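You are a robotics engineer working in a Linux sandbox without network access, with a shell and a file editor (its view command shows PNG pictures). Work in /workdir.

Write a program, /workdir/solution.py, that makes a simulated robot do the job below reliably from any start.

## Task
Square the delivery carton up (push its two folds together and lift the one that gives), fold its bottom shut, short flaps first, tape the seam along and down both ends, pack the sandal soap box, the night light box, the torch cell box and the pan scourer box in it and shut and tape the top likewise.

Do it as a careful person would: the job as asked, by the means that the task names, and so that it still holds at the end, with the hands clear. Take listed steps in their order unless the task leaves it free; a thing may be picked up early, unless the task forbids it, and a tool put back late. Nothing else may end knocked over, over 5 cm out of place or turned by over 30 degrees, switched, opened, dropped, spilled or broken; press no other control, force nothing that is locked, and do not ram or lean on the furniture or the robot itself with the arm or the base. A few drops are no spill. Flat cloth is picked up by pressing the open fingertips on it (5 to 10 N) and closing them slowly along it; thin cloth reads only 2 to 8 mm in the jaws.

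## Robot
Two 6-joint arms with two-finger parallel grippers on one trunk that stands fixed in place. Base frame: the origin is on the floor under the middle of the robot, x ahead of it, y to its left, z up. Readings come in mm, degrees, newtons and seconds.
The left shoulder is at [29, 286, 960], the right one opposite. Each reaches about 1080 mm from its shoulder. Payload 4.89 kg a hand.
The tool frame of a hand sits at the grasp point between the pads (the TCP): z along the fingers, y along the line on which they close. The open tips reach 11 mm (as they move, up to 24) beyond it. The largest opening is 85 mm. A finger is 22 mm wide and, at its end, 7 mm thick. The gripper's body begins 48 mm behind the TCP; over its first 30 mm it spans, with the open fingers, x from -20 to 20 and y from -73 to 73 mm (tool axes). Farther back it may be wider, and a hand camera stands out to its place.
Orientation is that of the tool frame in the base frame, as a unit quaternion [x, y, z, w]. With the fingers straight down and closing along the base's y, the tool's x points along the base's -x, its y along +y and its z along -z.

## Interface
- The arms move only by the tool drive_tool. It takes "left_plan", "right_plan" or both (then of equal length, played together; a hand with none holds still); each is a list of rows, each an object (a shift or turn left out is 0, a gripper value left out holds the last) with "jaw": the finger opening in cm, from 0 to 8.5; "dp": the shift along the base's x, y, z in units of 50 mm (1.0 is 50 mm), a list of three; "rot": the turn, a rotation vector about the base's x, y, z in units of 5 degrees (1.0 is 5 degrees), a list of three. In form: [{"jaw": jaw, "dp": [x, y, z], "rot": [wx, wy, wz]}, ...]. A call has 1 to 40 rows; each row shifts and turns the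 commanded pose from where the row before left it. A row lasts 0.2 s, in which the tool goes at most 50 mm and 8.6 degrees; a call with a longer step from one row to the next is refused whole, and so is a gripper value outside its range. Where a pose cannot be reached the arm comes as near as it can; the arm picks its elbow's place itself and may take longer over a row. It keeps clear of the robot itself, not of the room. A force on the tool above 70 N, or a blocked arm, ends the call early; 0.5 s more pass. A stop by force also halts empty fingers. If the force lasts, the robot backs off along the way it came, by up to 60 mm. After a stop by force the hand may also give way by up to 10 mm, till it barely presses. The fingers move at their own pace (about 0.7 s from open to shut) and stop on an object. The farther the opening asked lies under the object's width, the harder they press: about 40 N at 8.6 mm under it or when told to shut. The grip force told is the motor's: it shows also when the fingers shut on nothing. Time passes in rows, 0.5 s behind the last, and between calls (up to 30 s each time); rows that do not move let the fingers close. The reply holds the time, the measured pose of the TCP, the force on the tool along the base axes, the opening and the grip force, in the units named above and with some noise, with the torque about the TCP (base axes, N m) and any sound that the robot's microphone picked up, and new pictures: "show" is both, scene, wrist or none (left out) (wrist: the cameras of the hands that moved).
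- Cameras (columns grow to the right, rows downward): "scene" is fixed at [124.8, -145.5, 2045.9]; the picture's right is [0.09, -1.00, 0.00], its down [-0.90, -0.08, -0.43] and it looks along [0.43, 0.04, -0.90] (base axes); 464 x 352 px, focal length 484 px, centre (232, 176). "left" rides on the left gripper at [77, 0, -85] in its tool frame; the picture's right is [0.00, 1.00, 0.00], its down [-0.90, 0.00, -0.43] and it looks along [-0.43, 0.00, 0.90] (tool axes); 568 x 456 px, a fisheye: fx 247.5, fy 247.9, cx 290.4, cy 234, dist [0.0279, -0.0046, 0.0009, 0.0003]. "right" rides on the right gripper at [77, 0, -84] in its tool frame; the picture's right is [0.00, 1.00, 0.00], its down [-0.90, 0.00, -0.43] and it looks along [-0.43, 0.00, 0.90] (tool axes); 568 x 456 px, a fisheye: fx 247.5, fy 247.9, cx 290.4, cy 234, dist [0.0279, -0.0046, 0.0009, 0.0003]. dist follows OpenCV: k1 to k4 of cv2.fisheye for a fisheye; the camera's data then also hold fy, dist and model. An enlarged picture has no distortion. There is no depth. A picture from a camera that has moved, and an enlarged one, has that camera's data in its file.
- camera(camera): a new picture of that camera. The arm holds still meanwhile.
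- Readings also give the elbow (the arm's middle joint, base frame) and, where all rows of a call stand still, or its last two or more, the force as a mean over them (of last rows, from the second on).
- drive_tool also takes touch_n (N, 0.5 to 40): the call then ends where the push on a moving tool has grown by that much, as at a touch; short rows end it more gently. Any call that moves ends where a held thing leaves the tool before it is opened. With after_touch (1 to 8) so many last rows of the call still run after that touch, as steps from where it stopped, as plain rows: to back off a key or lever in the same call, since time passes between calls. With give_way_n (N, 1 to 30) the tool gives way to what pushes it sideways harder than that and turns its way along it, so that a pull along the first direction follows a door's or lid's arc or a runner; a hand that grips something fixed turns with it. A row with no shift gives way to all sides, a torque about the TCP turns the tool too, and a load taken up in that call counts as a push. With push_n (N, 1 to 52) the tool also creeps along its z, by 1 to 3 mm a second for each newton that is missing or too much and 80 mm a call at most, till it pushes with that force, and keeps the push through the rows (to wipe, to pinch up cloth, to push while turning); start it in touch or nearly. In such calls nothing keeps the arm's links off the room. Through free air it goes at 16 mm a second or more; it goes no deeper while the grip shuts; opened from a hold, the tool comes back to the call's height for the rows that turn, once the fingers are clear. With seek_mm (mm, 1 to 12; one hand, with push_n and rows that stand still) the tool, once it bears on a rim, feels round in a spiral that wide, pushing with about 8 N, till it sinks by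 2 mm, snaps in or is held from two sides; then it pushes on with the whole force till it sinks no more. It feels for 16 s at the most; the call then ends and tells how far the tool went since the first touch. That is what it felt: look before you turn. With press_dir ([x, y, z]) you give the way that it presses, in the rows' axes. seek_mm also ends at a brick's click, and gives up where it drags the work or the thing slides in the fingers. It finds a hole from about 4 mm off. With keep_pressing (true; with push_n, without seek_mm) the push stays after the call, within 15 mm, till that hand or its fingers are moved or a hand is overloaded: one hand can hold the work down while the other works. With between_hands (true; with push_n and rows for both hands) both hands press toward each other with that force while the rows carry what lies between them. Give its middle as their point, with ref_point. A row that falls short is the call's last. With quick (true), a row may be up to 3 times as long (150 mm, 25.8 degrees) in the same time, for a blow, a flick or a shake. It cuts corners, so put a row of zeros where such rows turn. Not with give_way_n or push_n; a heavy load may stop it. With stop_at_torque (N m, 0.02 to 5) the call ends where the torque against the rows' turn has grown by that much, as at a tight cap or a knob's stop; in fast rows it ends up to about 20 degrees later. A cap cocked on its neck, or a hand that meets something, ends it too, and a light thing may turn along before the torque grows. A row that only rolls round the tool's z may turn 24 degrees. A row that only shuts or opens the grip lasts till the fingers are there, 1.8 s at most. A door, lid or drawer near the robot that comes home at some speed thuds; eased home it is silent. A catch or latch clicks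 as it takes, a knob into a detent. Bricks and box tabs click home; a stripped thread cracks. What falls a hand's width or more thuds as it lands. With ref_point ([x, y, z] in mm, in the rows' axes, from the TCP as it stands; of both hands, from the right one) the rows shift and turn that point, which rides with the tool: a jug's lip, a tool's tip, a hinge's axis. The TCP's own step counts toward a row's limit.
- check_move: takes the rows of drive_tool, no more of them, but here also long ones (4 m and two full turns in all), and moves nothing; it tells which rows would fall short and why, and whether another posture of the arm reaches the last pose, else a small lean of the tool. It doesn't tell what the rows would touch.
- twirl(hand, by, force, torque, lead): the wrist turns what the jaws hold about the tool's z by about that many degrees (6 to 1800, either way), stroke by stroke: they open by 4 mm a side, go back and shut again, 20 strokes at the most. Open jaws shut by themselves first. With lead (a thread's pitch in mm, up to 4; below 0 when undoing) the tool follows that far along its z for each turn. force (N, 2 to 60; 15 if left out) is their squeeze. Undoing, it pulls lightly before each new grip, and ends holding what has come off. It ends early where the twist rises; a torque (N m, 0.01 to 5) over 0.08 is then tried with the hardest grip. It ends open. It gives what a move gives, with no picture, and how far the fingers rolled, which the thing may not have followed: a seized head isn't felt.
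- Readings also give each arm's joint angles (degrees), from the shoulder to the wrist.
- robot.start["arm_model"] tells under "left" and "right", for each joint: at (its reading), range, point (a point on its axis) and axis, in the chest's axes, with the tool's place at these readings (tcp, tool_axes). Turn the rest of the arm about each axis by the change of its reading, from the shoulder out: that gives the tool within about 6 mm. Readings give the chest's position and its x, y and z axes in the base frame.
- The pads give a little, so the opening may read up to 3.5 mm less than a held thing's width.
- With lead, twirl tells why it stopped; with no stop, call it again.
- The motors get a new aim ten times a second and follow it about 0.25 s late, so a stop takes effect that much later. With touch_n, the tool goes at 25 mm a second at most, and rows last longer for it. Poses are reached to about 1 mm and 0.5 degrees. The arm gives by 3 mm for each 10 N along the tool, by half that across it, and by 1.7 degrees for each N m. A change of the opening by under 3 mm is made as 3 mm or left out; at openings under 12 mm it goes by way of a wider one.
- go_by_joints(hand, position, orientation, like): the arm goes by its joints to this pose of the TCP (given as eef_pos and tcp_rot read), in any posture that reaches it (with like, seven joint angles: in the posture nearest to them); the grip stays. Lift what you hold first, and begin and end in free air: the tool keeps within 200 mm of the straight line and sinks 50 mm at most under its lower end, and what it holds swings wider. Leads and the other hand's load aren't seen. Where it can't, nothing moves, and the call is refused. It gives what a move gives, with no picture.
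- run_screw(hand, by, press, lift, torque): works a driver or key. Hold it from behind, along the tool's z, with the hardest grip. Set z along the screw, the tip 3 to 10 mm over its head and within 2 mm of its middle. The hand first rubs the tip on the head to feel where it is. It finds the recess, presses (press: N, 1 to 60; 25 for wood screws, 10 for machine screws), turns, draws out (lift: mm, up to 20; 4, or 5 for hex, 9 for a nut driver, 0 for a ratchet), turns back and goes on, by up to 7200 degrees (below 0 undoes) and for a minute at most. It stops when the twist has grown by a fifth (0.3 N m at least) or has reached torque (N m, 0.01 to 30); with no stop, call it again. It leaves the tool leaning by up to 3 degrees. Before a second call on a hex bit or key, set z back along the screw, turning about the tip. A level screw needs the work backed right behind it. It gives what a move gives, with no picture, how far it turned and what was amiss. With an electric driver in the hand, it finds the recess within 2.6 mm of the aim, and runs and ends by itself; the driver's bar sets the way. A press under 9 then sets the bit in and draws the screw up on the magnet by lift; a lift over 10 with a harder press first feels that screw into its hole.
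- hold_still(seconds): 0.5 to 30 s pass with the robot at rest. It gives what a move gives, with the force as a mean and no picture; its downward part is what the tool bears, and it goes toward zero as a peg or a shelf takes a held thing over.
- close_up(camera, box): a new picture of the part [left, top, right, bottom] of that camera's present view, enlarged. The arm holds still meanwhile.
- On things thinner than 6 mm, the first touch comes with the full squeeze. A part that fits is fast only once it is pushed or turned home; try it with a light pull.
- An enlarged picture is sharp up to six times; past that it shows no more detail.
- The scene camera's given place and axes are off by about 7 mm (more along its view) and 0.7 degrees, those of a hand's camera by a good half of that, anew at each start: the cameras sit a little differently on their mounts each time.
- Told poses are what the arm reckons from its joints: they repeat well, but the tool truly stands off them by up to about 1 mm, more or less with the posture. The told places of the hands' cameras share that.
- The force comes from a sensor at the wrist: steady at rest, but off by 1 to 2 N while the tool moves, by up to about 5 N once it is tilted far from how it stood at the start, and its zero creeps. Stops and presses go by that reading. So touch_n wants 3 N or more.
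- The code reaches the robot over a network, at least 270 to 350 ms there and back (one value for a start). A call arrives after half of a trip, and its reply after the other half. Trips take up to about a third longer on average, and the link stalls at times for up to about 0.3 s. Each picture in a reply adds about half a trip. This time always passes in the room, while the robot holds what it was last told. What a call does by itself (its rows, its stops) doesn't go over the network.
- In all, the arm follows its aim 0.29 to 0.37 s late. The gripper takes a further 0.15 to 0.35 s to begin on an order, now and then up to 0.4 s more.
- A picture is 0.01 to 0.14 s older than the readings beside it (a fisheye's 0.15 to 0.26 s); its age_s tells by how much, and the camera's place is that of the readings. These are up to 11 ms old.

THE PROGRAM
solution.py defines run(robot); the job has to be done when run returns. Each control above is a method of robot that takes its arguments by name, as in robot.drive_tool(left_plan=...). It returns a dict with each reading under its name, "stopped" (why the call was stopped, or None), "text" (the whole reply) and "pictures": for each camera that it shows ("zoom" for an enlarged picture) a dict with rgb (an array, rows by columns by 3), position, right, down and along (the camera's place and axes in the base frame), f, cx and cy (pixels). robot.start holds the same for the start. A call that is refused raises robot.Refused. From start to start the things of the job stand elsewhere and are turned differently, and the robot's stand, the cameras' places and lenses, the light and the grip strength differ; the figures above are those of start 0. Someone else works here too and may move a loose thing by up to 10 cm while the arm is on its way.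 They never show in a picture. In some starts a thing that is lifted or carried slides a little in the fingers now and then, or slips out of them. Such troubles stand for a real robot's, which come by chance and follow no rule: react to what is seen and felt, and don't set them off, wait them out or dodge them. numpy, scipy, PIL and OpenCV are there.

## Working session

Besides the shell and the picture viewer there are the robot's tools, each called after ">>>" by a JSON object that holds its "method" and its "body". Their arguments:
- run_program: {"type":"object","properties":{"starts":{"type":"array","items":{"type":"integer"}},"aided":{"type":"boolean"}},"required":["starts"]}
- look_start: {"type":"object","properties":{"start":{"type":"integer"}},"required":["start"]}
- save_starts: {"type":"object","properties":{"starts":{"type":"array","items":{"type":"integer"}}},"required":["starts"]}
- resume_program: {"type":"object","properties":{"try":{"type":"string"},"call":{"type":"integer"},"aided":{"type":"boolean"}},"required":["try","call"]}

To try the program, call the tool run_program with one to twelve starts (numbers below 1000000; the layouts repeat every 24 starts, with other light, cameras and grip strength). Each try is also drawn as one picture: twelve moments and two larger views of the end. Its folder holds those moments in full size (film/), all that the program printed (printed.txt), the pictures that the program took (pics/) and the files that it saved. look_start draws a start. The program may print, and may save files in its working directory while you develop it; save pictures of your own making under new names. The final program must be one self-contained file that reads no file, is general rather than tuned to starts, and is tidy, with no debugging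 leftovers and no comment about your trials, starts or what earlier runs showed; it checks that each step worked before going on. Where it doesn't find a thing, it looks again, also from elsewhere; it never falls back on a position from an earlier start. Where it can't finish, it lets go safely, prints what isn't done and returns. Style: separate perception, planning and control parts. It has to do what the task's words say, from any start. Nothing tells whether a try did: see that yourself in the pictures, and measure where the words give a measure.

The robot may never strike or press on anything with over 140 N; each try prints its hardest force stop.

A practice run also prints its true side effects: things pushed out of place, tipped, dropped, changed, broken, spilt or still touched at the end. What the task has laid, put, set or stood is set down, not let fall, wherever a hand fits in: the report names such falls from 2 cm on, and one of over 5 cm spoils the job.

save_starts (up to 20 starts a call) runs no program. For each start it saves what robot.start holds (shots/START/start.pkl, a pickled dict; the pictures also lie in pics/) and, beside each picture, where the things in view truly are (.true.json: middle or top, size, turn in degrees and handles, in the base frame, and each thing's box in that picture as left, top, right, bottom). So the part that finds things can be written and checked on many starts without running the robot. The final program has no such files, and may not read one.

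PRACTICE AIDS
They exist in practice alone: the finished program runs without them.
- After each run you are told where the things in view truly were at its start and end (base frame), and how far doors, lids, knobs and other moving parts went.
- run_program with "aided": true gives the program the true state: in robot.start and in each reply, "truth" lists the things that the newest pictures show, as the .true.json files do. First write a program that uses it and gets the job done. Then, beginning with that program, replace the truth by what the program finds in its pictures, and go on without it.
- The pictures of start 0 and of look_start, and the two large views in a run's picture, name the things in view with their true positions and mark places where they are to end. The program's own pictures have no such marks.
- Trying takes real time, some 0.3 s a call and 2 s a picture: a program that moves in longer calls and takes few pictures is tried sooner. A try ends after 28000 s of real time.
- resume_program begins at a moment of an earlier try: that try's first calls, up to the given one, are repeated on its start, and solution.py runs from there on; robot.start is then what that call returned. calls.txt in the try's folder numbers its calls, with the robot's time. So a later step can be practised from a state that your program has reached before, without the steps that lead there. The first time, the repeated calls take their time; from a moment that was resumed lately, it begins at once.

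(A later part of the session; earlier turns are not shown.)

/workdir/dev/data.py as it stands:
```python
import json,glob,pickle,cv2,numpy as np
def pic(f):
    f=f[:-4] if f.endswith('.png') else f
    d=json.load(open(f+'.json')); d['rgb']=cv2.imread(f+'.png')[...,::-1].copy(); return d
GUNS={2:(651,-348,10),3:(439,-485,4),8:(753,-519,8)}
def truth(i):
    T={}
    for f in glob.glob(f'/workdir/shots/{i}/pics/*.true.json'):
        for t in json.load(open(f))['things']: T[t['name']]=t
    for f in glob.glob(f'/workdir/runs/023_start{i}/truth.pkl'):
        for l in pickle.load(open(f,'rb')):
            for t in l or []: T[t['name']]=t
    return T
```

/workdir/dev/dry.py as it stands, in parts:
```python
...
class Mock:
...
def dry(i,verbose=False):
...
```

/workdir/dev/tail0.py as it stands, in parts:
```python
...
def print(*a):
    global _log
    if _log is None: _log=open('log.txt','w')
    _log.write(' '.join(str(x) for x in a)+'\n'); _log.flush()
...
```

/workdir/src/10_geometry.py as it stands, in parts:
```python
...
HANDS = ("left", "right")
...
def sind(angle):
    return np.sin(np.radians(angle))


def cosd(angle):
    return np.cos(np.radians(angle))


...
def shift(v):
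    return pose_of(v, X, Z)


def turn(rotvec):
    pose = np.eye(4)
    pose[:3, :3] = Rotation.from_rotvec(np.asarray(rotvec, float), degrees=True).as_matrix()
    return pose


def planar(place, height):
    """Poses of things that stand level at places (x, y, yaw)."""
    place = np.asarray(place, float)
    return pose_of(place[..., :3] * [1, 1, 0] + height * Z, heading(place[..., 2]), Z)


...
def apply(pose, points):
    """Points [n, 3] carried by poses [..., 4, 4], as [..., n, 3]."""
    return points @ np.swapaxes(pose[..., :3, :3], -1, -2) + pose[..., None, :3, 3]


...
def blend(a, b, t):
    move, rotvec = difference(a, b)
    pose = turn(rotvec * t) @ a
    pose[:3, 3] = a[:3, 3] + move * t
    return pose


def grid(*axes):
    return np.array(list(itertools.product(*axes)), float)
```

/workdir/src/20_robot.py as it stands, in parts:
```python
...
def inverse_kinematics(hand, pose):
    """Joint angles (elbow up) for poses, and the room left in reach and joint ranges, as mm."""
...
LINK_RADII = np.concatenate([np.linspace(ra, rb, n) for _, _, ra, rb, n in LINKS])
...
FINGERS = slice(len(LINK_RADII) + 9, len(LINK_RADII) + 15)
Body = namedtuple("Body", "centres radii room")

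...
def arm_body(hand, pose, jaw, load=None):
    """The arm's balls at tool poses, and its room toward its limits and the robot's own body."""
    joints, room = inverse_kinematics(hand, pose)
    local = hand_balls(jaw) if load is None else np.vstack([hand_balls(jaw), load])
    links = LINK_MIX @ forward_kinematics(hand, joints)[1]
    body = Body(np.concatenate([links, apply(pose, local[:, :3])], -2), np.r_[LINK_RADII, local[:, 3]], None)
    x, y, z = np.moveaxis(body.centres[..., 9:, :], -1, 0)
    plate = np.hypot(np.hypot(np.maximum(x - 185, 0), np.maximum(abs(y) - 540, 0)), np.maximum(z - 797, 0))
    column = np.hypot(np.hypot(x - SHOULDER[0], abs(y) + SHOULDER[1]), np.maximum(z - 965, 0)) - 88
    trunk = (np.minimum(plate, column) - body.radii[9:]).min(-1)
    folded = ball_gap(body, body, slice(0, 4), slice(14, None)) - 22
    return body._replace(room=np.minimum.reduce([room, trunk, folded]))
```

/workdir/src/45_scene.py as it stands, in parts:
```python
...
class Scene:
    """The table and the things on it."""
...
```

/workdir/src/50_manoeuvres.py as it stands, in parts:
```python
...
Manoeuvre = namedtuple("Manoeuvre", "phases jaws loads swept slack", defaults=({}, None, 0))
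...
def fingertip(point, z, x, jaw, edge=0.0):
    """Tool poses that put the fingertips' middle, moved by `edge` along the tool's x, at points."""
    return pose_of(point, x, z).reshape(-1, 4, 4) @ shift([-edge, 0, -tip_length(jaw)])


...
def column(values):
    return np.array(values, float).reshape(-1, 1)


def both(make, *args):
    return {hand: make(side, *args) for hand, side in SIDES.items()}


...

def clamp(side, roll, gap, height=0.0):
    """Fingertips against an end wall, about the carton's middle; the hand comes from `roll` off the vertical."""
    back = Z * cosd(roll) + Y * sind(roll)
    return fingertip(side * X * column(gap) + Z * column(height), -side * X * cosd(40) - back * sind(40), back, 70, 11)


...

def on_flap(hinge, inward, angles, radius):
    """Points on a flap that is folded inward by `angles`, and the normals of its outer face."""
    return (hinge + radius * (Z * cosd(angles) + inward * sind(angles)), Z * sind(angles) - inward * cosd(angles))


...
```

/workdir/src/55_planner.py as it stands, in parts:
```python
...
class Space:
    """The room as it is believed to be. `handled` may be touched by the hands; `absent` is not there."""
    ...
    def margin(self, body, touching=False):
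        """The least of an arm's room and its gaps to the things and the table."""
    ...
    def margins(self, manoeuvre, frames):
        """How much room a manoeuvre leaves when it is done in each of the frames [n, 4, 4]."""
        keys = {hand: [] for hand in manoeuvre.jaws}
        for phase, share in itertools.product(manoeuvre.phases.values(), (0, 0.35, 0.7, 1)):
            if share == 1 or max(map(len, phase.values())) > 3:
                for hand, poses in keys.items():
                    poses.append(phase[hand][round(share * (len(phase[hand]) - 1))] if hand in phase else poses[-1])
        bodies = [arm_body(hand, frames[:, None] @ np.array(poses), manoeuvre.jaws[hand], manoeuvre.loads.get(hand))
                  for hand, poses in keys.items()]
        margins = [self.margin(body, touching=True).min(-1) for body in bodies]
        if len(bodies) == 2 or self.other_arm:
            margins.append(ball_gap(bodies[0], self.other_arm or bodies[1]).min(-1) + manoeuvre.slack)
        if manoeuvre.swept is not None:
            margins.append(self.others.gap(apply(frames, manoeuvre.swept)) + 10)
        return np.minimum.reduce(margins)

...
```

```bash
cd /workdir && sed -n 231,480p src/70_job.py; cat dev/dry.py; cat dev/lib.py; cat dev/tail0.py
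```

```text
        arms.move(plan.phases["near"], 6)
        arms.move(plan.phases["squeeze"], 2, settle=2)
        if squeeze(heading(carton.place[2])) < 8:
            arms.move({hand: poses[::-1] for hand, poses in plan.phases["near"].items()}, 8)
            raise Failed("the hands have no hold on the carton")
        arms.move(plan.phases["carry"], 14)
        arms.move(plan.phases["lower"], 8)
        arms.move(plan.phases["release"], 5)
        arms.move(plan.phases["leave"])
        carton.place = place

    def stand_up(self):
        steps = self.work_steps(RIM_ON_FLAPS) + [clamping_options(126, CLAMP_ROLLS[-1])]
        self.carry(78, 126, 1, standing_shape(RIM_ON_FLAPS, 0, 0, 0, 0), steps)
        self.expect_flaps(0, 0)

    def lay_down(self):
        self.carry(126, 78, -1, lying_shape(1), [clamping_options(78, CLAMP_ROLLS[-1])])
        self.scene.carton.become([("card", lying_shape(1))])
        self.inspect(self.scene.carton)

    def set_upright(self):
        steps = [splaying_options(RIM_ON_BOTTOM), placing_options(TORCH_CELLS), placing_options(SOAP)] + self.work_steps(RIM_ON_BOTTOM)
        self.carry(78, RIM_ON_BOTTOM - HALF_WALL, -1, standing_shape(RIM_ON_BOTTOM, 0, 0, -25, -25), steps)
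        self.rim, self.bend = RIM_ON_BOTTOM, 0
        self.expect_flaps(0, 0)

    # ---- the flaps ----
    def assume_flaps(self, short, long):
        self.scene.carton.become([("card", functools.partial(standing_shape, self.rim))], [short, short, long, long], [4, 4, 8, 8])

    def expect_flaps(self, short, long):
        """Look at the standing carton, whose flaps should be near these angles. Returns the long flaps' angles."""
        self.assume_flaps(short, long)
        self.inspect(self.scene.carton)
        return self.scene.carton.form[2:]

    def splay_flaps(self):
        plan = self.approach(self.scene.carton, lambda: splaying_options(self.rim))
        if self.arms.move(plan.phases["ready"], 15, touch=12) or self.arms.move(plan.phases["bend"], 6, touch=20):
            raise Failed("the long flaps do not give")
        self.arms.wait(4)
        self.arms.move(plan.phases["leave"], 20)
        if self.expect_flaps(0, -24).max() > -12:
            raise Failed("the long flaps have sprung back")

    def shut_flaps(self):
        arms, carton = self.arms, self.scene.carton
        long = carton.form[2:].mean()
        plan = self.approach(carton, lambda: short_folding_options(self.rim, 153 + 3 * self.bend))
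        self.bend += 1
        if arms.move(plan.phases["ready"], 15, touch=12) or arms.move(plan.phases["fold"], 8, touch=25):
            raise Failed("the short flaps do not give")
        arms.move(plan.phases["bend"], 5, touch=16)
        arms.wait(12 * self.bend)
        arms.move(plan.phases["leave"], 20)
        self.expect_flaps(90, long)

        plan = self.approach(carton, lambda: long_folding_options(self.rim))
        if arms.move(plan.phases["ready"], 15, touch=12) or arms.move(plan.phases["begin"], 8, touch=18):
            arms.move({hand: poses[::-1] for hand, poses in plan.phases["ready"].items()}, 15)
            raise Failed("the short flaps are in the long ones' way")
        arms.move(plan.phases["fold"], 6, touch=25)
        arms.wait(8)
        arms.move(plan.phases["leave"], 20)
        if self.expect_flaps(90, 53).min() < 35:
            raise Failed("the long flaps have sprung back")

    # ---- the tape gun ----
    def pick_gun(self, tilt):
        arms, gun, grip = self.arms, self.scene.gun, gun_grip(tilt)
        plan = self.approach(gun, lambda: gun_handling_options(grip))
        if arms.move(plan.phases["reach"], 12, touch=12):
            raise Failed("the fingers met something by the tape gun")
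        arms.set_jaws(right=0)
        if not 15 < arms.width("right") < 26:
            arms.set_jaws(right=50)
            raise Failed("the fingers missed the tape gun's handle")
        self.take("right", gun, grip, GUN_BALLS)
        self.reserved["rest"] = gun.place
        arms.move(plan.phases["lift"], 15, settle=2)
        self.check_gun()

    def check_gun(self):
        """See how the gun sits in the fingers now."""
        hold = self.held["right"]
        grip = gun_in_hand(self.look(["right"]), self.arms.measured("right"), hold.grip)
        if self.arms.width("right") < 12:
            raise Slipped("the tape gun has slipped out")
        if grip is None:
            raise Failed("the tape gun sits askew in the fingers")
        self.held["right"] = hold._replace(grip=grip)
        return grip

    def put_gun(self, place):
        arms, gun = self.arms, self.scene.gun
        frame = planar(place, self.scene.height)
        self.travel(dict(right=shift(110 * Z) @ frame @ self.held["right"].grip))
        grip = gun_in_hand(self.look(["right"]), arms.measured("right"), self.held["right"].grip)
        down = frame @ (self.held["right"].grip if grip is None else grip)
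        arms.move(dict(right=moved(down[None], 110 * Z, 25 * Z)), 20, settle=2)
        arms.move(dict(right=moved(down[None], -4 * Z)), 2.5, touch=4)
        gun.place, gun.views = np.array(place), []
        self.release("right", 50)
        arms.nudge(20, right=90 * Z - 25 * heading(place[2]))
        self.reserved.pop("rest", None)

    def park_gun(self):
        """If the arm cannot take the gun for taping where it lies, move it a little, by a steeper grip."""
        gun = self.scene.gun
        taping, steep = gun_handling_options(gun_grip(TAPING_TILT)), gun_handling_options(gun_grip(STEEP_TILT))
        if "right" not in self.held and self.space(gun).best(taping, self.scene.pose(gun))[1] > 8:
            return
        places = places_near(gun.place, 240, 20, gun.place[2] + np.arange(-45, 46, 15))
        place = self.find_place(gun, places, GUN_BULK, [taping, steep], 35, lambda _: steep)
        if "right" not in self.held:
            self.pick_gun(STEEP_TILT)
        self.reserved.setdefault("home", self.reserved["rest"])
        self.put_gun(place)

    def return_gun(self):
        if "home" in self.reserved:
            if "right" not in self.held:
                self.pick_gun(STEEP_TILT)
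            self.put_gun(self.reserved["home"])
            del self.reserved["home"]

    # ---- taping ----
    def tape_seam(self):
        self.park_gun()
        self.pick_gun(TAPING_TILT)
        self.lay_tape()
        self.put_gun(self.reserved["rest"])
        carton = self.scene.carton
        top, yaw = self.scene.pose(carton)[:3, 3] + (self.rim - 30) * Z, carton.place[2]
        views = self.view_from(top, 340, dict(left=yaw + np.array([180, 200, 160, 220]), right=yaw + np.array([0, -20, 20, -40])))
        if self.scene.follow(carton, views) is None:
            self.inspect(carton)
        bare = untaped(views, self.scene.pose(carton), self.rim)
        if bare:
            raise Failed("the tape is missing on " + " and ".join(bare))

    def lay_tape(self):
        arms, carton, track = self.arms, self.scene.carton, roller_track(self.rim)
        grip = self.held["right"].grip
        self.travel(dict(right=(shift(110 * Z) @ self.scene.pose(carton) @ gun_poses(track["half over"], grip))[0]))
        arms.wait(0.6)
        unloaded_at_end = arms.force("right")
        self.approach(carton, lambda: tape_start_options(self.rim, grip))
        grip = self.check_gun()
        plan = self.choose(carton, tape_start_options(self.rim, grip))
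        frame, unloaded = self.scene.pose(carton), arms.force("left")
        arms.move(plan.phases["hold"], 10, settle=2)
        arms.press_down("left", 22, unloaded)
        arms.move(plan.phases["ready"], 15, settle=4)
        roller = Roller(arms, frame, grip, (arms.force("right"), unloaded_at_end))
        arms.sounds = ""
        for leg, force in (("press", 7), ("up", 7), ("onto", 8), ("near third", 9), ("to middle", 9)):
            roller.roll(track[leg], force)
        arms.move(plan.phases["let go"], 15)
        self.assume_flaps(90, 90)
        self.travel({}, keep=["right"])
        for leg in ("far third", "to edge"):
            roller.roll(track[leg], 9)

        plan = self.choose(carton, tape_end_options(self.rim, grip))
        self.travel(dict(left=plan.phases["hover"]["left"][0]), plan.jaws, keep=["right"])
        unloaded = arms.force("left")
        arms.move(plan.phases["hold"], 10, settle=2)
        arms.press_down("left", 25, unloaded)
        for leg, force in (("half over", 9), ("over", 8.5), ("down", 8.5)):
            roller.roll(track[leg], force, 4)
        roller.roll(track["cut"], 8, correct=False)
        arms.move(plan.phases["away"], 15)
        arms.move(plan.phases["let go"], 15)

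    # ---- packing ----
    def pack(self, box):
        arms, carton, goods = self.arms, self.scene.carton, box.parts[0][0]
        width = goods.size[1]
        if box.place is not None:
            self.inspect(box)
            plan = self.approach(box, lambda: picking_options(goods))
            if arms.move(plan.phases["reach"], 10, touch=8):
                raise Failed(f"the fingers met something by the {box.name}")
            arms.set_jaws(left=width - 5)
            if arms.reply["left_finger_force"] < 5:
                arms.set_jaws(left=width + 18)
                raise Failed(f"the fingers missed the {box.name}")
            self.take("left", box, box_grip(goods, 1), box_balls(goods))
            arms.move(plan.phases["lift"], 15)

            plan = self.approach(carton, lambda: placing_options(goods))
            if arms.reply["left_finger_force"] < 5:
                raise Slipped(f"the {box.name} has slipped out")
            if arms.move(plan.phases["enter"], 12, touch=6):
                raise Failed(f"the {box.name} does not go in")
            arms.move(plan.phases["lower"], 3, touch=4)
            box.place = None
            self.release("left", width + 6)
            arms.move(plan.phases["leave"], 20)
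        if goods is TORCH_CELLS:
            plan = self.approach(carton, lambda: pushing_options(goods))
            if arms.move(plan.phases["enter"], 12, touch=6):
                raise Failed(f"the {box.name} is not where it was put")
            arms.move(plan.phases["push"], 4, touch=8)
            arms.move(plan.phases["leave"], 20)
        self.inspect(carton)

    # ---- when a step goes wrong ----
    def recover(self, trouble):
        """Get the hands clear and empty, so that a step can begin anew."""
        if isinstance(trouble, Slipped):
            for hand in list(self.held):
                self.release(hand, 85)
        self.back_off()
        if "right" in self.held:
            self.put_gun(self.reserved["rest"])
        if "left" in self.held:
            box, grip, _ = self.held["left"]
            down = self.scene.pose(box) @ shift(TRAY_FLOOR * Z) @ grip
            self.travel(dict(left=shift(120 * Z) @ down))
            self.arms.move(dict(left=down[None]), 5, touch=5)
            self.release("left", self.arms.width("left") + 18)
            self.arms.nudge(20, left=100 * Z)


def run(robot):
    job = Job(robot)
    steps = job.steps()
    for done, (name, step) in enumerate(steps):
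        for tries_left in (2, 1, 0):
            try:
                step()
                break
            except (Failed, robot.Refused) as trouble:
                print(f"Could not {name}: {trouble}")
                with contextlib.suppress(Failed, robot.Refused):
                    job.recover(trouble)
        else:
            with contextlib.suppress(Failed, robot.Refused):
                job.return_gun()
                job.travel({})
            print("Not done:", "; ".join(name for name, _ in steps[done:]))
            return
    print("The carton is packed and taped.")
exec(open('/workdir/dev/lib.py').read())
class Mock:
    class Refused(Exception): pass
    def __init__(s,st):
        s.start=st; s.t=0; s.n=0; s.w={h:85. for h in HANDS}; s.job=None; s.worst={}
        s.c={h:Arms(s).measured(h) for h in HANDS}
    def reply(s,stop=None):
        d={'stopped':stop,'text':'','time_s':s.t,'pictures':{}}
        for h in HANDS:
            d[h+'_eef_pos']=s.c[h][:3,3]; d[h+'_tcp_rot']=Rotation.from_matrix(s.c[h][:3,:3]).as_quat(); d[h+'_ft_force']=[0,0,0]; d[h+'_width']=max(s.w[h],22 if h=='right' and s.w[h]==0 else 0); d[h+'_finger_force']=20
        # clamp force
        gap=np.linalg.norm(s.c['left'][:3,3]-s.c['right'][:3,3])
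        if s.w['left']==70 and gap<260: u=unit(s.c['right'][:3,3]-s.c['left'][:3,3]); d['right_ft_force']=17*u; d['left_ft_force']=-17*u
        return d
    def note(s,k,v):
        if v<s.worst.get(k,(1e9,))[0]: s.worst[k]=(round(float(v)),s.step)
    def drive_tool(s,left_plan=None,right_plan=None,touch_n=None,**kw):
        pl={h:v for h,v in(('left',left_plan),('right',right_plan)) if v}; s.n+=1; P={h:[] for h in HANDS}; stop=None
        assert len(set(map(len,pl.values())))==1 and max(map(len,pl.values()))<=40
        for i in range(len(next(iter(pl.values())))):
            for h,v in pl.items():
                r=v[i]; assert np.linalg.norm(r['dp'])<=1.001 and np.linalg.norm(r['rot'])<=1.72,r
                p=s.c[h][:3,3]+np.array(r['dp'])*50; s.c[h]=turn(np.array(r['rot'])*5)@s.c[h]; s.c[h][:3,3]=p; s.w[h]=r['jaw']*10
            for h in HANDS: P[h].append(s.c[h])
            s.t+=.2
            if touch_n and s.step.startswith('find') and min(s.c[h][2,3] for h in HANDS)<758.5: stop='changed by'; break
        s.t+=.9
        B={h:arm_body(h,np.array(P[h]),s.w[h]) for h in HANDS}
        s.note('room',min(b.room.min() for b in B.values()))
        s.note('links',min(ball_gap(B['left'],B['right'],ARM).min(),ball_gap(B['right'],B['left'],ARM).min()))
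        sc=s.job.scene
        if sc.table is not None:
            for th in (sc.leaflet,sc.tray):
                O=Obstacles([apply(sc.pose(th),x) for x in th.solids()])
                if not s.step.startswith('pack') or th is sc.leaflet: s.note(th.name,min(O.gap(b.centres,b.radii).min() for b in B.values()))
        return s.reply(stop)
    def hold_still(s,seconds): s.t+=seconds; return s.reply()
def dry(i,verbose=False):
    table,places=pickle.load(open(f'/workdir/tmp/layout{i}.pkl','rb'))
    m=Mock(pickle.load(open(f'/workdir/shots/{i}/start.pkl','rb'))); job=m.job=Job(m); sc=job.scene; m.pics=0
    def survey(v):
        sc.height=740; sc.table=table
        for x,p in zip([sc.carton,sc.gun,sc.tray,sc.leaflet]+sc.boxes,places): x.place=np.array(p,float)
        return []
    def look(c): m.pics+=len(c); return list(c)
    sc.survey=survey; sc.correct_height=lambda *a:None; sc.follow=lambda *a:0; sc.confirm=lambda *a:True; job.look=look
    job.arms.press_down=lambda h,f,u: job.arms.nudge(3,**{h:-6*Z})
    log=[]; choose=job.choose
    def ch(thing,options):
        plan,mg=job.space(thing).best(options,sc.pose(thing),job.arms.aim)
        if mg<10 and f'{m.step[:9]}:{list(plan.phases)[2 if len(plan.phases)>2 else 1]}={mg:.0f}' not in log: log.append(f'{m.step[:9]}:{list(plan.phases)[2 if len(plan.phases)>2 else 1]}={mg:.0f}')
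        return choose(thing,options)
    job.choose=ch; t0=time.time(); pl=[]
    for name,step in job.steps():
        m.step=name; t1=time.time(); before=None if sc.carton.place is None else (sc.carton.place.copy(),sc.gun.place.copy())
        try: step()
        except Failed as e:
            print(i,'FAILED',name,e,pl,log,flush=True)
            if verbose: raise
            return job
        if before and abs(before[0]-sc.carton.place).max()>1 and not name.startswith('square'): pl.append(name[:4]+str(sc.carton.place.round().astype(int).tolist()).replace(' ',''))
        if before and abs(before[1]-sc.gun.place).max()>1 and name.startswith('make'): pl.append('GUN'+str((sc.gun.place-before[1]).round().astype(int).tolist()).replace(' ',''))
        if verbose: print(name,'%.0f %.0fs'%(m.t,time.time()-t1),flush=True)
    print(i,f'ok t{m.t:.0f} calls{m.n} pics{m.pics} cpu{time.time()-t0:.0f}',*pl,{k:(v[0],v[1][:9]) for k,v in m.worst.items() if v[0]<12},*log,flush=True)
    return job
gun_in_hand=lambda v,t,g:g
untaped=lambda *a:[]
_d=Roller._drive
Roller._drive=lambda s,leg,f,step:(f,_d(s,leg,f,step)[1])
if __name__=='__main__':
    for i in sys.argv[1:]: dry(int(i),len(sys.argv)==2)
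import sys,glob,time,pickle; sys.path.insert(0,'/workdir/dev')
from data import pic,truth
exec(''.join(open(f).read() for f in sorted(glob.glob('/workdir/src/[0-9]*.py'))))
np.set_printoptions(precision=1,suppress=True,linewidth=220)
def draw(view,solids,im=None,col=(0,255,255)):
    if im is None: im=cv2.resize(view.data['rgb'][...,::-1].copy(),None,fx=2,fy=2,interpolation=cv2.INTER_CUBIC)
    w,_,_=outline(view,solids,5)
    for p in view.project(w@np.vstack(solids)): cv2.circle(im,tuple(int(x) for x in np.clip(p*2+.5,-99,9999).round()),1,col,-1)
    return im
def tplace(t): return np.array([*t['centre'][:2],t['yaw']])
def show(ims,cols=3,scale=1):
    while len(ims)%cols: ims.append(np.zeros_like(ims[0]))
    m=np.vstack([np.hstack(ims[i:i+cols]) for i in range(0,len(ims),cols)]); cv2.imwrite('/workdir/tmp/m.png',cv2.resize(m,None,fx=scale,fy=scale,interpolation=cv2.INTER_AREA))
def survey_views(i,run='023'):
    cams={h:Camera() for h in HANDS}
    V=[View(pic(f'/workdir/runs/{run}_start{i}/pics/00{k}_{h}'),cams[h]) for k in(1,2,3) for h in HANDS]
    learn_table_hue(V); return V,cams
def all_views(i):
    V,cams=survey_views(i); return V+[View(pic(f'/workdir/runs/023_start{i}/pics/001_scene'),Camera())]
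TN={'carton':'delivery carton','tape gun':'red tape gun','tray':'picking tray','leaflet':'carton leaflet'}
def true_place(T,thing):
    t=T.get(TN.get(thing.name,thing.name))
    if t is None: return None
    return np.array([*t['handles'][0][:2],t['yaw']]) if thing.name=='tape gun' else tplace(t)
def err(T,thing):
    p=true_place(T,thing)
    if p is None or thing.place is None: return '-' if thing.place is not None else 'MISSING'
    d=thing.place-p; d[2]=wrap(d[2],360 if thing.name=='carton' else thing.period); return '%.0f,%.0f,%.1f'%tuple(d)
_run=run
_log=None
def print(*a):
    global _log
    if _log is None: _log=open('log.txt','w')
    _log.write(' '.join(str(x) for x in a)+'\n'); _log.flush()
def run(robot):
    try: _run(robot)
    except Done: print('ABORTED')
```

```bash
cd /workdir && cat > tmp/room.py <<'EOF'
exec(open('/workdir/dev/dry.py').read().split("if __name__")[0])
_dt=Mock.drive_tool
def dt(s,left_plan=None,right_plan=None,**kw):
    before={h:s.c[h].copy() for h in HANDS}
    w=dict(s.worst)
    r=_dt(s,left_plan,right_plan,**kw)
    if s.worst['room'][0]<3 and s.worst['room']!=w.get('room'):
        print(s.step,s.worst['room'],len(left_plan or right_plan))
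        for h,pl in (('left',left_plan),('right',right_plan)):
            c=before[h]
            for row in pl or []:
                p=c[:3,3]+np.array(row['dp'])*50; c=turn(np.array(row['rot'])*5)@c; c[:3,3]=p
                q,rm=inverse_kinematics(h,c); print(h,p,q,round(float(rm)),round(float(arm_body(h,c,70).room)))
    return r
Mock.drive_tool=dt
dry(1,True)
EOF
OMP_NUM_THREADS=1 python3 tmp/room.py | tail -120
```

```text
right [ 537.4 -420.9  916.7] [-38.3  13.5 116.4  94.   48.3  17.2] 145 145
right [ 539.9 -419.   916.8] [-37.1  14.6 114.4  92.5  49.8  18.7] 151 151
right [ 542.4 -417.1  916.8] [-36.   15.7 112.4  90.9  51.2  20.2] 157 157
right [ 544.8 -415.1  916.8] [-34.8  16.7 110.4  89.3  52.7  21.8] 163 163
right [ 547.3 -413.   916.8] [-33.6  17.8 108.4  87.7  54.2  23.3] 169 169
right [ 549.8 -411.   916.8] [-32.5  19.  106.4  86.   55.6  24.7] 174 174
right [ 552.2 -408.8  916.8] [-31.3  20.2 104.4  84.4  57.1  26.2] 180 180
right [ 554.6 -406.6  916.9] [-30.2  21.4 102.4  82.7  58.5  27.7] 186 186
right [ 557.  -404.4  916.9] [-29.1  22.6 100.3  80.9  59.9  29.1] 192 192
right [ 559.4 -402.1  916.9] [-28.   23.8  98.3  79.2  61.3  30.6] 197 197
right [ 561.7 -399.8  916.8] [-26.9  25.1  96.2  77.5  62.7  32.1] 203 203
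right [ 564.1 -397.4  916.8] [-25.8  26.4  94.1  75.7  64.   33.5] 208 208
right [ 566.4 -395.   916.8] [-24.7  27.7  92.1  73.9  65.4  35. ] 214 214
right [ 568.7 -392.5  916.8] [-23.7  29.   90.   72.1  66.8  36.4] 219 219
right [ 571.  -390.   916.8] [-22.6  30.3  87.9  70.3  68.1  37.9] 223 223
right [ 573.2 -387.4  916.8] [-21.6  31.6  85.9  68.5  69.4  39.4] 213 213
right [ 575.5 -384.8  916.7] [-20.6  33.   83.8  66.6  70.7  40.9] 203 203
right [ 577.7 -382.2  916.7] [-19.6  34.4  81.6  64.7  72.   42.3] 193 193
right [ 579.9 -379.5  916.7] [-18.6  35.8  79.6  62.9  73.2  43.8] 184 184
right [ 582.  -376.8  916.6] [-17.6  37.2  77.4  60.9  74.5  45.4] 174 174
right [ 584.2 -374.   916.6] [-16.6  38.6  75.3  59.   75.7  46.8] 165 165
right [ 586.2 -371.2  916.6] [-15.6  40.   73.2  57.1  76.9  48.4] 156 156
right [ 588.3 -368.3  916.5] [-14.7  41.5  71.1  55.1  78.1  50. ] 147 147
right [ 590.3 -365.5  916.5] [-13.8  42.9  68.9  53.1  79.3  51.5] 138 138
stand the carton up 115 7s
fold the bottom shut 178 1s
tape the bottom 326 2s
lay the carton on its side (-28, 'lay the carton on its side') 40
left [ 433.2 -162.2  879.6] [  32.    41.7  117.5  211.6   48.  -154.8] 73 73
left [ 433.2 -162.2  891.8] [  32.    40.   117.8  210.1   48.  -154.8] 73 73
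left [ 433.2 -162.2  904.1] [  32.    38.3  117.9  208.5   48.  -154.8] 73 73
left [ 433.2 -162.2  916.3] [  32.    36.6  118.   206.9   48.  -154.8] 73 73
left [ 435.1 -160.8  916.4] [  32.    35.8  118.   204.6   48.6 -158.2] 59 59
left [ 437.  -159.3  916.4] [  31.9   35.   117.9  202.4   49.2 -161.6] 46 46
left [ 438.9 -157.8  916.5] [  32.    34.2  117.9  200.3   49.9 -164.9] 33 33
left [ 440.9 -156.5  916.5] [  32.    33.5  117.8  198.5   50.7 -168. ] 20 20
left [ 442.8 -155.1  916.6] [  32.    32.9  117.6  196.8   51.5 -171.1] 8 8
left [ 444.8 -153.8  916.6] [  32.1   32.3  117.5  195.1   52.3 -174.1] -5 -5
left [ 446.8 -152.5  916.6] [  32.1   31.9  117.4  193.9   53.2 -177.1] -16 -16
left [ 448.9 -151.3  916.7] [  32.2   31.4  117.2  192.7   54.1 -179.9] -28 -28
left [ 450.9 -150.   916.7] [ 32.3  31.  117.1 191.6  55.  177.3] -17 -17
left [ 453.  -148.9  916.7] [ 32.4  30.7 117.  190.9  55.9 174.5] -6 -6
left [ 455.1 -147.8  916.8] [ 32.5  30.4 116.8 190.2  56.8 171.9] 5 5
left [ 457.2 -146.7  916.8] [ 32.6  30.2 116.7 189.6  57.7 169.2] 15 15
left [ 459.4 -145.7  916.8] [ 32.7  30.  116.6 189.3  58.6 166.7] 25 25
left [ 461.5 -144.7  916.8] [ 32.8  29.9 116.5 189.1  59.4 164.1] 36 36
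left [ 463.7 -143.7  916.8] [ 32.9  29.8 116.5 189.   60.3 161.6] 46 46
left [ 465.9 -142.8  916.8] [ 33.   29.8 116.4 189.2  61.1 159.2] 55 55
left [ 468.1 -141.9  916.9] [ 33.1  29.8 116.4 189.5  61.9 156.7] 65 65
left [ 470.3 -141.   916.9] [ 33.2  29.8 116.3 189.8  62.7 154.3] 75 75
left [ 472.6 -140.3  916.9] [ 33.2  29.9 116.3 190.4  63.3 151.9] 84 84
left [ 474.8 -139.5  916.8] [ 33.3  30.1 116.3 191.   64.  149.6] 94 94
left [ 477.1 -138.8  916.8] [ 33.3  30.2 116.3 191.7  64.7 147.2] 103 103
left [ 479.4 -138.2  916.8] [ 33.4  30.5 116.4 192.7  65.2 144.9] 112 112
left [ 481.7 -137.5  916.8] [ 33.4  30.8 116.4 193.7  65.7 142.6] 122 122
left [ 484.  -136.9  916.8] [ 33.4  31.1 116.4 194.7  66.2 140.2] 131 131
left [ 486.3 -136.4  916.8] [ 33.3  31.4 116.5 196.   66.5 138. ] 140 140
left [ 488.7 -135.9  916.7] [ 33.3  31.9 116.5 197.3  66.8 135.7] 149 149
left [ 491.  -135.4  916.7] [ 33.2  32.3 116.5 198.6  67.1 133.4] 158 158
left [ 493.3 -135.1  916.7] [ 33.2  32.8 116.5 200.2  67.2 131.2] 166 166
left [ 495.7 -134.7  916.6] [ 33.   33.4 116.5 201.8  67.3 129. ] 166 166
left [ 498.1 -134.4  916.6] [ 32.9  33.9 116.5 203.3  67.3 126.7] 166 166
left [ 500.4 -134.1  916.6] [ 32.8  34.6 116.5 205.1  67.2 124.6] 166 166
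left [ 502.8 -133.9  916.5] [ 32.6  35.3 116.4 206.9  67.  122.4] 166 166
left [ 505.2 -133.7  916.5] [ 32.4  36.  116.3 208.6  66.8 120.2] 167 167
left [ 507.6 -133.6  916.4] [ 32.1  36.8 116.2 210.6  66.4 118.2] 167 167
left [ 510.  -133.5  916.4] [ 31.9  37.6 116.  212.4  66.  116.1] 168 168
left [ 512.4 -133.4  916.3] [ 31.6  38.5 115.8 214.3  65.5 114. ] 169 168
right [ 596.2 -356.5  879.6] [-11.   49.4  64.3  51.   82.6  56.3] 120 120
right [ 596.2 -356.5  891.8] [-11.   48.7  63.7  49.7  82.6  56.3] 118 118
right [ 596.2 -356.5  904.1] [-11.   48.   63.1  48.4  82.6  56.3] 116 116
right [ 596.2 -356.5  916.3] [-11.   47.4  62.4  47.   82.6  56.3] 113 113
right [ 594.3 -358.1  916.4] [-11.8  45.9  64.6  49.1  81.4  54.8] 121 121
right [ 592.3 -359.7  916.4] [-12.6  44.4  66.8  51.2  80.2  53.2] 130 130
right [ 590.4 -361.3  916.5] [-13.4  42.9  68.9  53.2  79.   51.7] 138 138
right [ 588.3 -362.7  916.5] [-14.2  41.4  71.2  55.2  77.7  50.2] 147 147
right [ 586.2 -364.2  916.6] [-15.1  39.9  73.3  57.2  76.4  48.7] 156 156
right [ 584.2 -365.7  916.6] [-15.9  38.5  75.5  59.2  75.1  47.2] 166 166
right [ 582.  -367.   916.6] [-16.8  37.   77.7  61.2  73.8  45.8] 175 175
right [ 579.9 -368.4  916.7] [-17.6  35.6  79.9  63.2  72.5  44.4] 185 185
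right [ 577.7 -369.7  916.7] [-18.5  34.2  82.   65.1  71.2  43. ] 195 195
right [ 575.5 -370.9  916.7] [-19.4  32.7  84.2  67.1  69.8  41.6] 206 206
right [ 573.3 -372.1  916.8] [-20.3  31.3  86.4  69.1  68.4  40.3] 216 216
right [ 571.1 -373.3  916.8] [-21.2  30.   88.6  70.9  67.   38.9] 220 220
right [ 568.8 -374.4  916.8] [-22.1  28.5  90.8  72.9  65.6  37.6] 215 215
right [ 566.5 -375.5  916.8] [-23.1  27.2  93.   74.9  64.2  36.3] 209 209
right [ 564.2 -376.6  916.8] [-24.   25.8  95.1  76.8  62.8  34.9] 203 203
right [ 561.8 -377.5  916.8] [-24.9  24.5  97.3  78.7  61.3  33.7] 197 197
right [ 559.5 -378.5  916.9] [-25.9  23.1  99.5  80.6  59.9  32.4] 192 192
right [ 557.1 -379.4  916.9] [-26.9  21.8 101.7  82.5  58.4  31.1] 186 186
right [ 554.7 -380.2  916.9] [-27.8  20.5 103.9  84.5  56.9  29.8] 180 180
right [ 552.3 -381.   916.8] [-28.8  19.2 106.   86.4  55.5  28.6] 174 174
right [ 549.9 -381.8  916.8] [-29.8  18.  108.2  88.2  53.9  27.3] 168 168
right [ 547.4 -382.4  916.8] [-30.8  16.8 110.4  90.2  52.4  26.1] 162 162
right [ 544.9 -383.1  916.8] [-31.7  15.6 112.5  92.1  50.9  24.8] 156 156
right [ 542.5 -383.7  916.8] [-32.8  14.4 114.7  94.   49.4  23.5] 149 149
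right [ 540.  -384.2  916.8] [-33.7  13.2 116.9  95.9  47.9  22.3] 143 143
right [ 537.5 -384.7  916.7] [-34.8  12.1 119.   97.9  46.3  21.1] 137 137
right [ 535.  -385.2  916.7] [-35.8  11.  121.1  99.7  44.7  19.8] 131 131
right [ 532.5 -385.6  916.7] [-36.8  10.  123.3 101.7  43.2  18.6] 125 125
right [ 530.  -386.   916.6] [-37.8   9.  125.4 103.6  41.6  17.3] 118 118
right [ 527.5 -386.3  916.6] [-38.8   8.  127.5 105.5  40.   16. ] 112 112
right [ 525.  -386.5  916.6] [-39.8   7.1 129.6 107.5  38.4  14.8] 106 106
right [ 522.5 -386.7  916.5] [-40.9   6.2 131.7 109.5  36.8  13.5] 99 99
right [ 520.  -386.9  916.5] [-41.9   5.5 133.7 111.4  35.2  12.2] 93 93
right [ 517.4 -387.   916.4] [-42.9   4.7 135.8 113.5  33.6  10.9] 86 86
right [ 514.9 -387.   916.4] [-43.9   4.  137.8 115.6  32.    9.6] 80 80
right [ 512.4 -387.1  916.3] [-44.9   3.5 139.8 117.6  30.3   8.2] 73 73
lay the carton on its side 358 2s
set the carton on its bottom 391 3s
open the top 413 1s
pack the torch cell box 459 1s
pack the night light box 493 1s
pack the sandal soap box 528 1s
pack the pan scourer box 560 1s
fold the top shut 623 1s
tape the top 769 1s
put the tape gun back 769 0s
clear the hands 775 0s
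1 ok t775 calls196 pics80 cpu23 stan[514,-260,-50] lay [514,-260,-90] set [539,-235,-50] {'room': (-28, 'lay the c')} square th:close=8 stand the:squeeze=10 pack the :lift=7
```

```bash
cd /workdir && python3 - <<'EOF'
import re
p='src/20_robot.py'; s=open(p).read()
s=s.replace('Body = namedtuple("Body", "centres radii room")','Body = namedtuple("Body", "centres radii joints room")')
s=s.replace("np.r_[LINK_RADII, local[:, 3]], None)","np.r_[LINK_RADII, local[:, 3]], joints, None)")
open(p,'w').write(s)
p='src/55_planner.py'; s=open(p).read()
s=s.replace("""        margins = [self.margin(body, touching=True).min(-1) for body in bodies]
""","""        margins = [self.margin(body, touching=True).min(-1) for body in bodies]
        margins += [180 - abs(np.diff(body.joints, axis=-2)).max((-1, -2), initial=0) for body in bodies]
""")
open(p,'w').write(s)
EOF
head -12 runs/023_start1/calls.txt; ls runs/023_start1; cat dev/last.sh; cat dev/data.py
(export OMP_NUM_THREADS=1; python3 dev/dry.py 0 1 2 3 4 5 6 7 8 9 10 11 > tmp/dryA.txt 2>&1 & python3 dev/dry.py 12 13 14 15 16 17 18 19 20 21 22 23 > tmp/dryB.txt 2>&1; wait); cat tmp/dryA.txt tmp/dryB.txt
```

```text
1 3.0 s drive_tool
2 7.8 s drive_tool
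3 13.1 s drive_tool
4 19.7 s drive_tool
calls.txt
film
film.png
log.txt
pics
printed.txt
solution.py
truth.pkl
#!/bin/bash
d=$(ls -d /workdir/runs/* | tail -1); echo $d; cat $(find $d -name log.txt) | head -${1:-100} | cut -c1-${2:-220}
import json,glob,pickle,cv2,numpy as np
def pic(f):
    f=f[:-4] if f.endswith('.png') else f
    d=json.load(open(f+'.json')); d['rgb']=cv2.imread(f+'.png')[...,::-1].copy(); return d
GUNS={2:(651,-348,10),3:(439,-485,4),8:(753,-519,8)}
def truth(i):
    T={}
    for f in glob.glob(f'/workdir/shots/{i}/pics/*.true.json'):
        for t in json.load(open(f))['things']: T[t['name']]=t
    for f in glob.glob(f'/workdir/runs/023_start{i}/truth.pkl'):
        for l in pickle.load(open(f,'rb')):
            for t in l or []: T[t['name']]=t
    return T
0 ok t766 calls199 pics84 cpu25 make[730,-204,-60] stan[610,-174,-60] set [610,-149,-50] {'room': (6, 'set the c')} square th:close=8 stand the:squeeze=6 lay the c:squeeze=6 set the c:squeeze=6 pack the :lift=8
1 FAILED stand the carton up there is no place to work on the carton [] ['square th:close=8']
2 FAILED pack the sandal soap box there is no room to work on the sandal soap box ['stan[603,-167,-60]', 'lay [553,-92,-60]', 'set [578,-67,-40]'] ['square th:close=8', 'tape the :roll=7', 'set the c:squeeze=5', 'pack the :lift=4', 'pack the :lift=-12']
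3 FAILED stand the carton up there is no place to work on the carton ['GUN[40,-80,30]', 'make[379,-92,-90]'] ['make the :lift=7', 'square th:close=8']
4 FAILED stand the carton up there is no place to work on the carton [] ['square th:close=8']
5 FAILED stand the carton up there is no place to work on the carton ['make[708,-109,-90]'] ['square th:close=8']
6 ok t773 calls197 pics80 cpu26 stan[614,-176,-60] lay [614,-176,-70] set [589,-176,-50] {'room': (5, 'lay the c'), 'tray': (11, 'square th')} square th:close=8 stand the:squeeze=6 lay the c:squeeze=5 pack the :lift=6
7 FAILED stand the carton up there is no place to work on the carton [] ['square th:close=8']
8 ok t764 calls196 pics80 cpu21 stan[596,-149,-60] set [596,-149,-50] {'room': (5, 'tape the '), 'links': (9, 'tape the '), 'tray': (9, 'square th')} square th:close=8 stand the:squeeze=6 tape the :roll=3 set the c:squeeze=7 pack the :lift=7
9 FAILED stand the carton up there is no place to work on the carton ['make[752,-175,-60]'] ['square th:close=8']
10 FAILED stand the carton up there is no place to work on the carton ['GUN[20,-80,30]', 'make[366,-190,-90]'] ['square th:close=8']
11 FAILED stand the carton up there is no place to work on the carton ['make[761,-161,-80]'] ['square th:close=8']
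12 FAILED stand the carton up there is no place to work on the carton [] ['square th:close=8']
13 FAILED make room round the carton there is no place to work on the carton ['GUN[0,0,15]'] []
14 FAILED stand the carton up there is no place to work on the carton [] ['square th:close=8']
15 FAILED stand the carton up there is no place to work on the carton ['GUN[20,-100,15]', 'make[427,-126,-90]'] ['square th:close=8']
16 FAILED make room round the carton there is no place to work on the carton [] []
17 FAILED stand the carton up there is no place to work on the carton ['GUN[20,-20,30]'] ['square th:close=8']
18 FAILED stand the carton up there is no place to work on the carton [] ['square th:close=8']
19 FAILED stand the carton up there is no place to work on the carton ['make[845,-122,-80]'] ['make room:drag=6', 'square th:close=8']
20 FAILED stand the carton up there is no place to work on the carton ['GUN[0,-20,15]'] ['square th:close=8']
21 FAILED stand the carton up there is no place to work on the carton ['GUN[20,-20,15]', 'make[649,-181,-120]'] ['square th:close=8']
22 FAILED make room round the carton there is no place to work on the carton [] []
23 FAILED stand the carton up there is no place to work on the carton [] ['square th:close=8']
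```

```bash
cd /workdir && python3 - <<'EOF'
p='src/50_manoeuvres.py'; s=open(p).read()
a=s.index("def clamp(side"); b=s.index("def on_flap")
s=s[:a]+'''def clamp(side, cameras, roll, gap, height=0.0):
    """Fingertips against an end wall, about the carton's middle; the hand comes from `roll` off the vertical."""
    back, camera = Z * cosd(roll) + Y * sind(roll), cameras[side > 0]
    point = side * X * column(gap) + Z * column(height)
    return fingertip(point, -side * X * cosd(40) - back * sind(40), camera * back, 70, 11 * camera)


def clamping(cameras, roll, height):
    """Phases that close in on a carton whose walls' middle is at `height`, or leave it when played backward."""
    return {"hover": both(clamp, cameras, roll, 165, height + 110), "near": both(clamp, cameras, roll, [135, 116], height),
            "squeeze": both(clamp, cameras, roll, 107.5, height)}


CLAMP_ROLLS = {1: (-45, -20, -65), -1: (45, 70, 25)}  # where a quarter turn each way may begin
CLAMP_CAMERAS = ((1, 1), (-1, 1), (1, -1), (-1, -1))  # whether each hand's camera is turned outward


def clamping_options(height, way):
    """Quarter turns on the spot, to tell whether a place leaves room for them."""
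    return carrying_options(height, np.eye(4), 204 - height, way)


def carrying_options(height, target, target_height, way):
    """Squeeze the end walls, lift the carton, give it a quarter turn about its x and set it down at `target`."""
    lifted, above = shift(175 * Z), target @ shift(175 * Z)
    frames = np.array([blend(lifted, above, t) @ turn(-90 * way * t * X) for t in np.linspace(0, 1, 13)])
    size = np.array([114, 126, 78] if height < 100 else [114, 78, 126])
    swept = apply(frames, grid(*[(-1, -0.5, 0, 0.5, 1)] * 3) * size).reshape(-1, 3)
    options = []
    for cameras, roll in itertools.product(CLAMP_CAMERAS, CLAMP_ROLLS[way]):
        phases, down = clamping(cameras, roll, height), clamping(cameras, roll + 90 * way, target_height - 1)
        phases["carry"] = both(lambda side: frames @ clamp(side, cameras, roll, 107.5))
        for name, like in (("lower", "squeeze"), ("release", "near"), ("leave", "hover")):
            phases[name] = {hand: target @ poses[::-1] for hand, poses in down[like].items()}
        options.append(Manoeuvre(phases, dict(left=70, right=70), swept=swept))
    return options


'''+s[b:]
open(p,'w').write(s)
EOF
cat > tmp/cl.py <<'EOF'
exec(open('/workdir/dev/lib.py').read())
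sc=Scene(); sc.height=740
sp=Space(sc)
def best(options,frames):
    M=np.array([sp.margins(o,frames) for o in options]); return M.max(0),M.argmax(0)
xs=np.arange(400,801,50); 
for name,opts in (('up',clamping_options(78,1)),('down',clamping_options(126,-1)),('upright',carrying_options(78,np.eye(4),52,-1))):
  for y in (-300,-150,0):
    print(name,'y',y)
    for yaw in (-120,-100,-90,-70,-60,-50,-40):
        m,k=best(opts,planar(np.array([(x,y,yaw) for x in xs],float),740))
        print('  ',yaw,' '.join('%4d/%-2d'%(a,b) for a,b in zip(m,k)))
EOF
OMP_NUM_THREADS=1 python3 tmp/cl.py
```

```text
up y -300
   -120  -60/1   -48/1   -52/1   -41/2   -48/2   -61/2  -106/2  -151/2  -197/2 
   -100   21/1    41/1    59/1    49/0    50/0    27/0    -8/2   -29/2   -49/2 
   -90   27/0    43/0    44/0    44/0    45/0    45/0    46/0     6/0    -9/2 
   -70   11/4     7/4    28/3    42/3    42/3    -5/0   -16/2   -49/2   -96/2 
   -60   31/4    34/4    35/4    35/3     5/3   -10/2   -48/2   -95/2  -143/2 
   -50   25/4    26/4    27/4     8/3    -7/5   -48/5   -87/5  -135/5  -183/2 
   -40   -3/3    23/4     9/4   -40/5   -48/5   -70/5  -119/5  -168/2  -216/2 
up y -150
   -120 -258/1  -108/1   -38/1   -48/1   -44/2   -48/2   -59/2  -107/2  -154/2 
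   -100  -39/1    -3/1    27/1    58/1    53/1    52/0    19/0    -4/2   -48/2 
   -90    7/1    35/1    64/1    71/1    71/1    71/1    52/0    43/0    -7/2 
   -70    6/1     8/1    19/0    42/0    42/0    21/0   -10/2   -48/2   -71/2 
   -60    2/4     3/4     3/4    28/3    20/0   -10/2   -48/2   -78/2  -126/2 
   -50   10/4    25/4    20/4     2/3    -9/5   -48/2   -77/2  -126/2  -175/2 
   -40    7/3    18/4    -3/3   -42/5   -48/5   -70/5  -119/5  -167/2  -216/2 
up y 0
   -120  -86/1   -51/1   -11/1     9/0     9/0   -10/2   -48/2   -82/2  -130/2 
   -100  -15/1     9/1    37/1    66/1    71/1    52/0    36/0    -7/2    -7/2 
   -90    8/1    39/1    70/1    71/1    71/1    71/1    52/0    52/0     9/0 
   -70  -54/1   -22/1     6/1    36/1    46/0    20/0    -9/2   -48/2   -68/2 
   -60  -86/1   -51/1   -11/1     9/0     9/0   -10/2   -48/2   -82/2  -130/2 
   -50  -54/0   -21/0   -13/1    -4/0   -10/2   -48/2   -89/2  -138/2  -186/2 
   -40  -68/2   -35/4   -10/3   -42/2   -48/2   -92/2  -139/2  -187/2  -235/2 
down y -300
   -120  -59/1   -48/1   -52/1   -48/0   -48/2   -62/2  -106/2  -152/2  -197/2 
   -100   21/1    41/1    59/1    48/0    49/0    27/0    -9/2   -29/2   -50/2 
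   -90   25/0    42/0    43/0    43/0    44/0    44/0    45/0     6/0   -10/2 
   -70   11/4     7/4    21/3    41/3    41/3    -7/0   -19/2   -50/2   -97/2 
   -60   32/4    32/4    35/4    26/3     5/3   -11/2   -48/2   -96/2  -144/2 
   -50   21/4    27/4    28/4     0/3    -8/5   -48/5   -87/5  -135/5  -184/2 
   -40    2/4    24/4     9/4   -42/5   -48/5   -71/5  -119/5  -168/2  -217/2 
down y -150
   -120 -251/1  -106/1   -58/1   -48/1   -48/0   -48/2   -60/2  -107/2  -154/2 
   -100  -39/1    -3/1    27/1    58/1    53/1    51/0    19/0    -5/2   -48/2 
   -90    7/1    35/1    64/1    72/1    72/1    72/1    51/0    43/0    -8/2 
   -70    6/1     8/1    12/0    41/0    41/0    21/0   -11/2   -48/2   -72/2 
   -60    2/4     3/4     3/4    19/3    19/0   -11/2   -48/2   -78/2  -126/2 
   -50   19/4    25/4    20/4    -6/3   -10/5   -48/2   -77/2  -126/2  -175/2 
   -40    0/3    27/4    -4/3   -42/5   -48/5   -70/5  -119/5  -167/2  -216/2 
down y 0
   -120  -87/1   -51/1   -12/1     9/0     9/0   -11/2   -48/2   -82/2  -130/2 
   -100  -24/1     7/1    37/1    66/1    72/1    51/0    35/0    -8/2    -8/2 
   -90    3/1    35/1    67/1    72/1    72/1    72/1    51/0    51/0     8/0 
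   -70  -55/1   -22/1     6/1    36/1    45/0    19/0   -10/2   -48/2   -68/2 
   -60  -87/1   -51/1   -12/1     9/0     9/0   -11/2   -48/2   -82/2  -130/2 
   -50  -41/0   -22/0   -13/1   -12/0   -11/2   -48/2   -90/2  -138/2  -186/2 
   -40  -42/2   -13/4   -11/3   -42/2   -48/2   -92/2  -140/2  -187/2  -235/2 
upright y -300
   -120  -67/1   -47/1   -48/1   -48/0   -48/2   -51/2   -96/2  -142/2  -188/2 
   -100   17/1    24/1    24/1    24/1    23/0    24/0   -35/2   -35/2   -49/2 
   -90   17/1    23/1    24/1    24/1    24/1    24/1    19/0     8/0   -36/2 
   -70    6/4     7/4    15/3    15/3    15/3     9/0   -38/2   -48/2   -85/2 
   -60  -15/4   -12/4    -8/4    16/3    16/3   -37/2   -48/2   -84/2  -133/2 
   -50  -21/4   -20/4   -19/4   -14/3   -34/5   -48/5   -75/5  -124/5  -173/2 
   -40  -19/3   -18/3   -23/4   -26/3   -48/3   -59/5  -108/5  -157/5  -206/2 
upright y -150
   -120 -311/1  -185/1   -48/1   -48/1   -48/0   -36/2   -49/2   -96/2  -144/2 
   -100  -43/1    -4/1    24/1    24/0    25/0    25/0    25/0   -31/2   -30/2 
   -90    4/1    24/1    24/1    24/1    24/1    24/0    25/0    25/0     2/0 
   -70    6/1     8/1    10/1    15/0    15/0    16/0   -37/2   -48/2   -60/2 
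   -60    2/4     3/4     3/4    13/3    15/0   -37/2   -48/2   -66/2  -116/2 
   -50  -11/4    -7/4    -3/4   -21/3   -36/2   -48/2   -66/2  -115/2  -164/2 
   -40  -19/3   -20/4   -19/4   -32/3   -48/5   -59/5  -108/5  -157/5  -206/2 
upright y 0
   -120 -110/1   -60/1   -15/1    13/1    16/0   -37/2   -48/2   -71/2  -120/2 
   -100  -30/1     2/1    24/1    25/0    25/0    25/0    25/0    -7/0   -34/2 
   -90    5/1    24/1    25/0    25/0    25/0    25/0    25/0    25/0    19/0 
   -70  -78/1   -34/1     1/1    24/1    24/1    20/0   -36/2   -48/2   -57/2 
   -60 -110/1   -60/1   -15/1    13/1    16/0   -37/2   -48/2   -71/2  -120/2 
   -50  -47/0   -40/0   -16/1   -29/0   -37/2   -48/2   -78/2  -127/2  -176/2 
   -40  -61/4   -32/4   -37/3   -42/2   -48/2   -81/2  -129/2  -177/2  -226/2 
```

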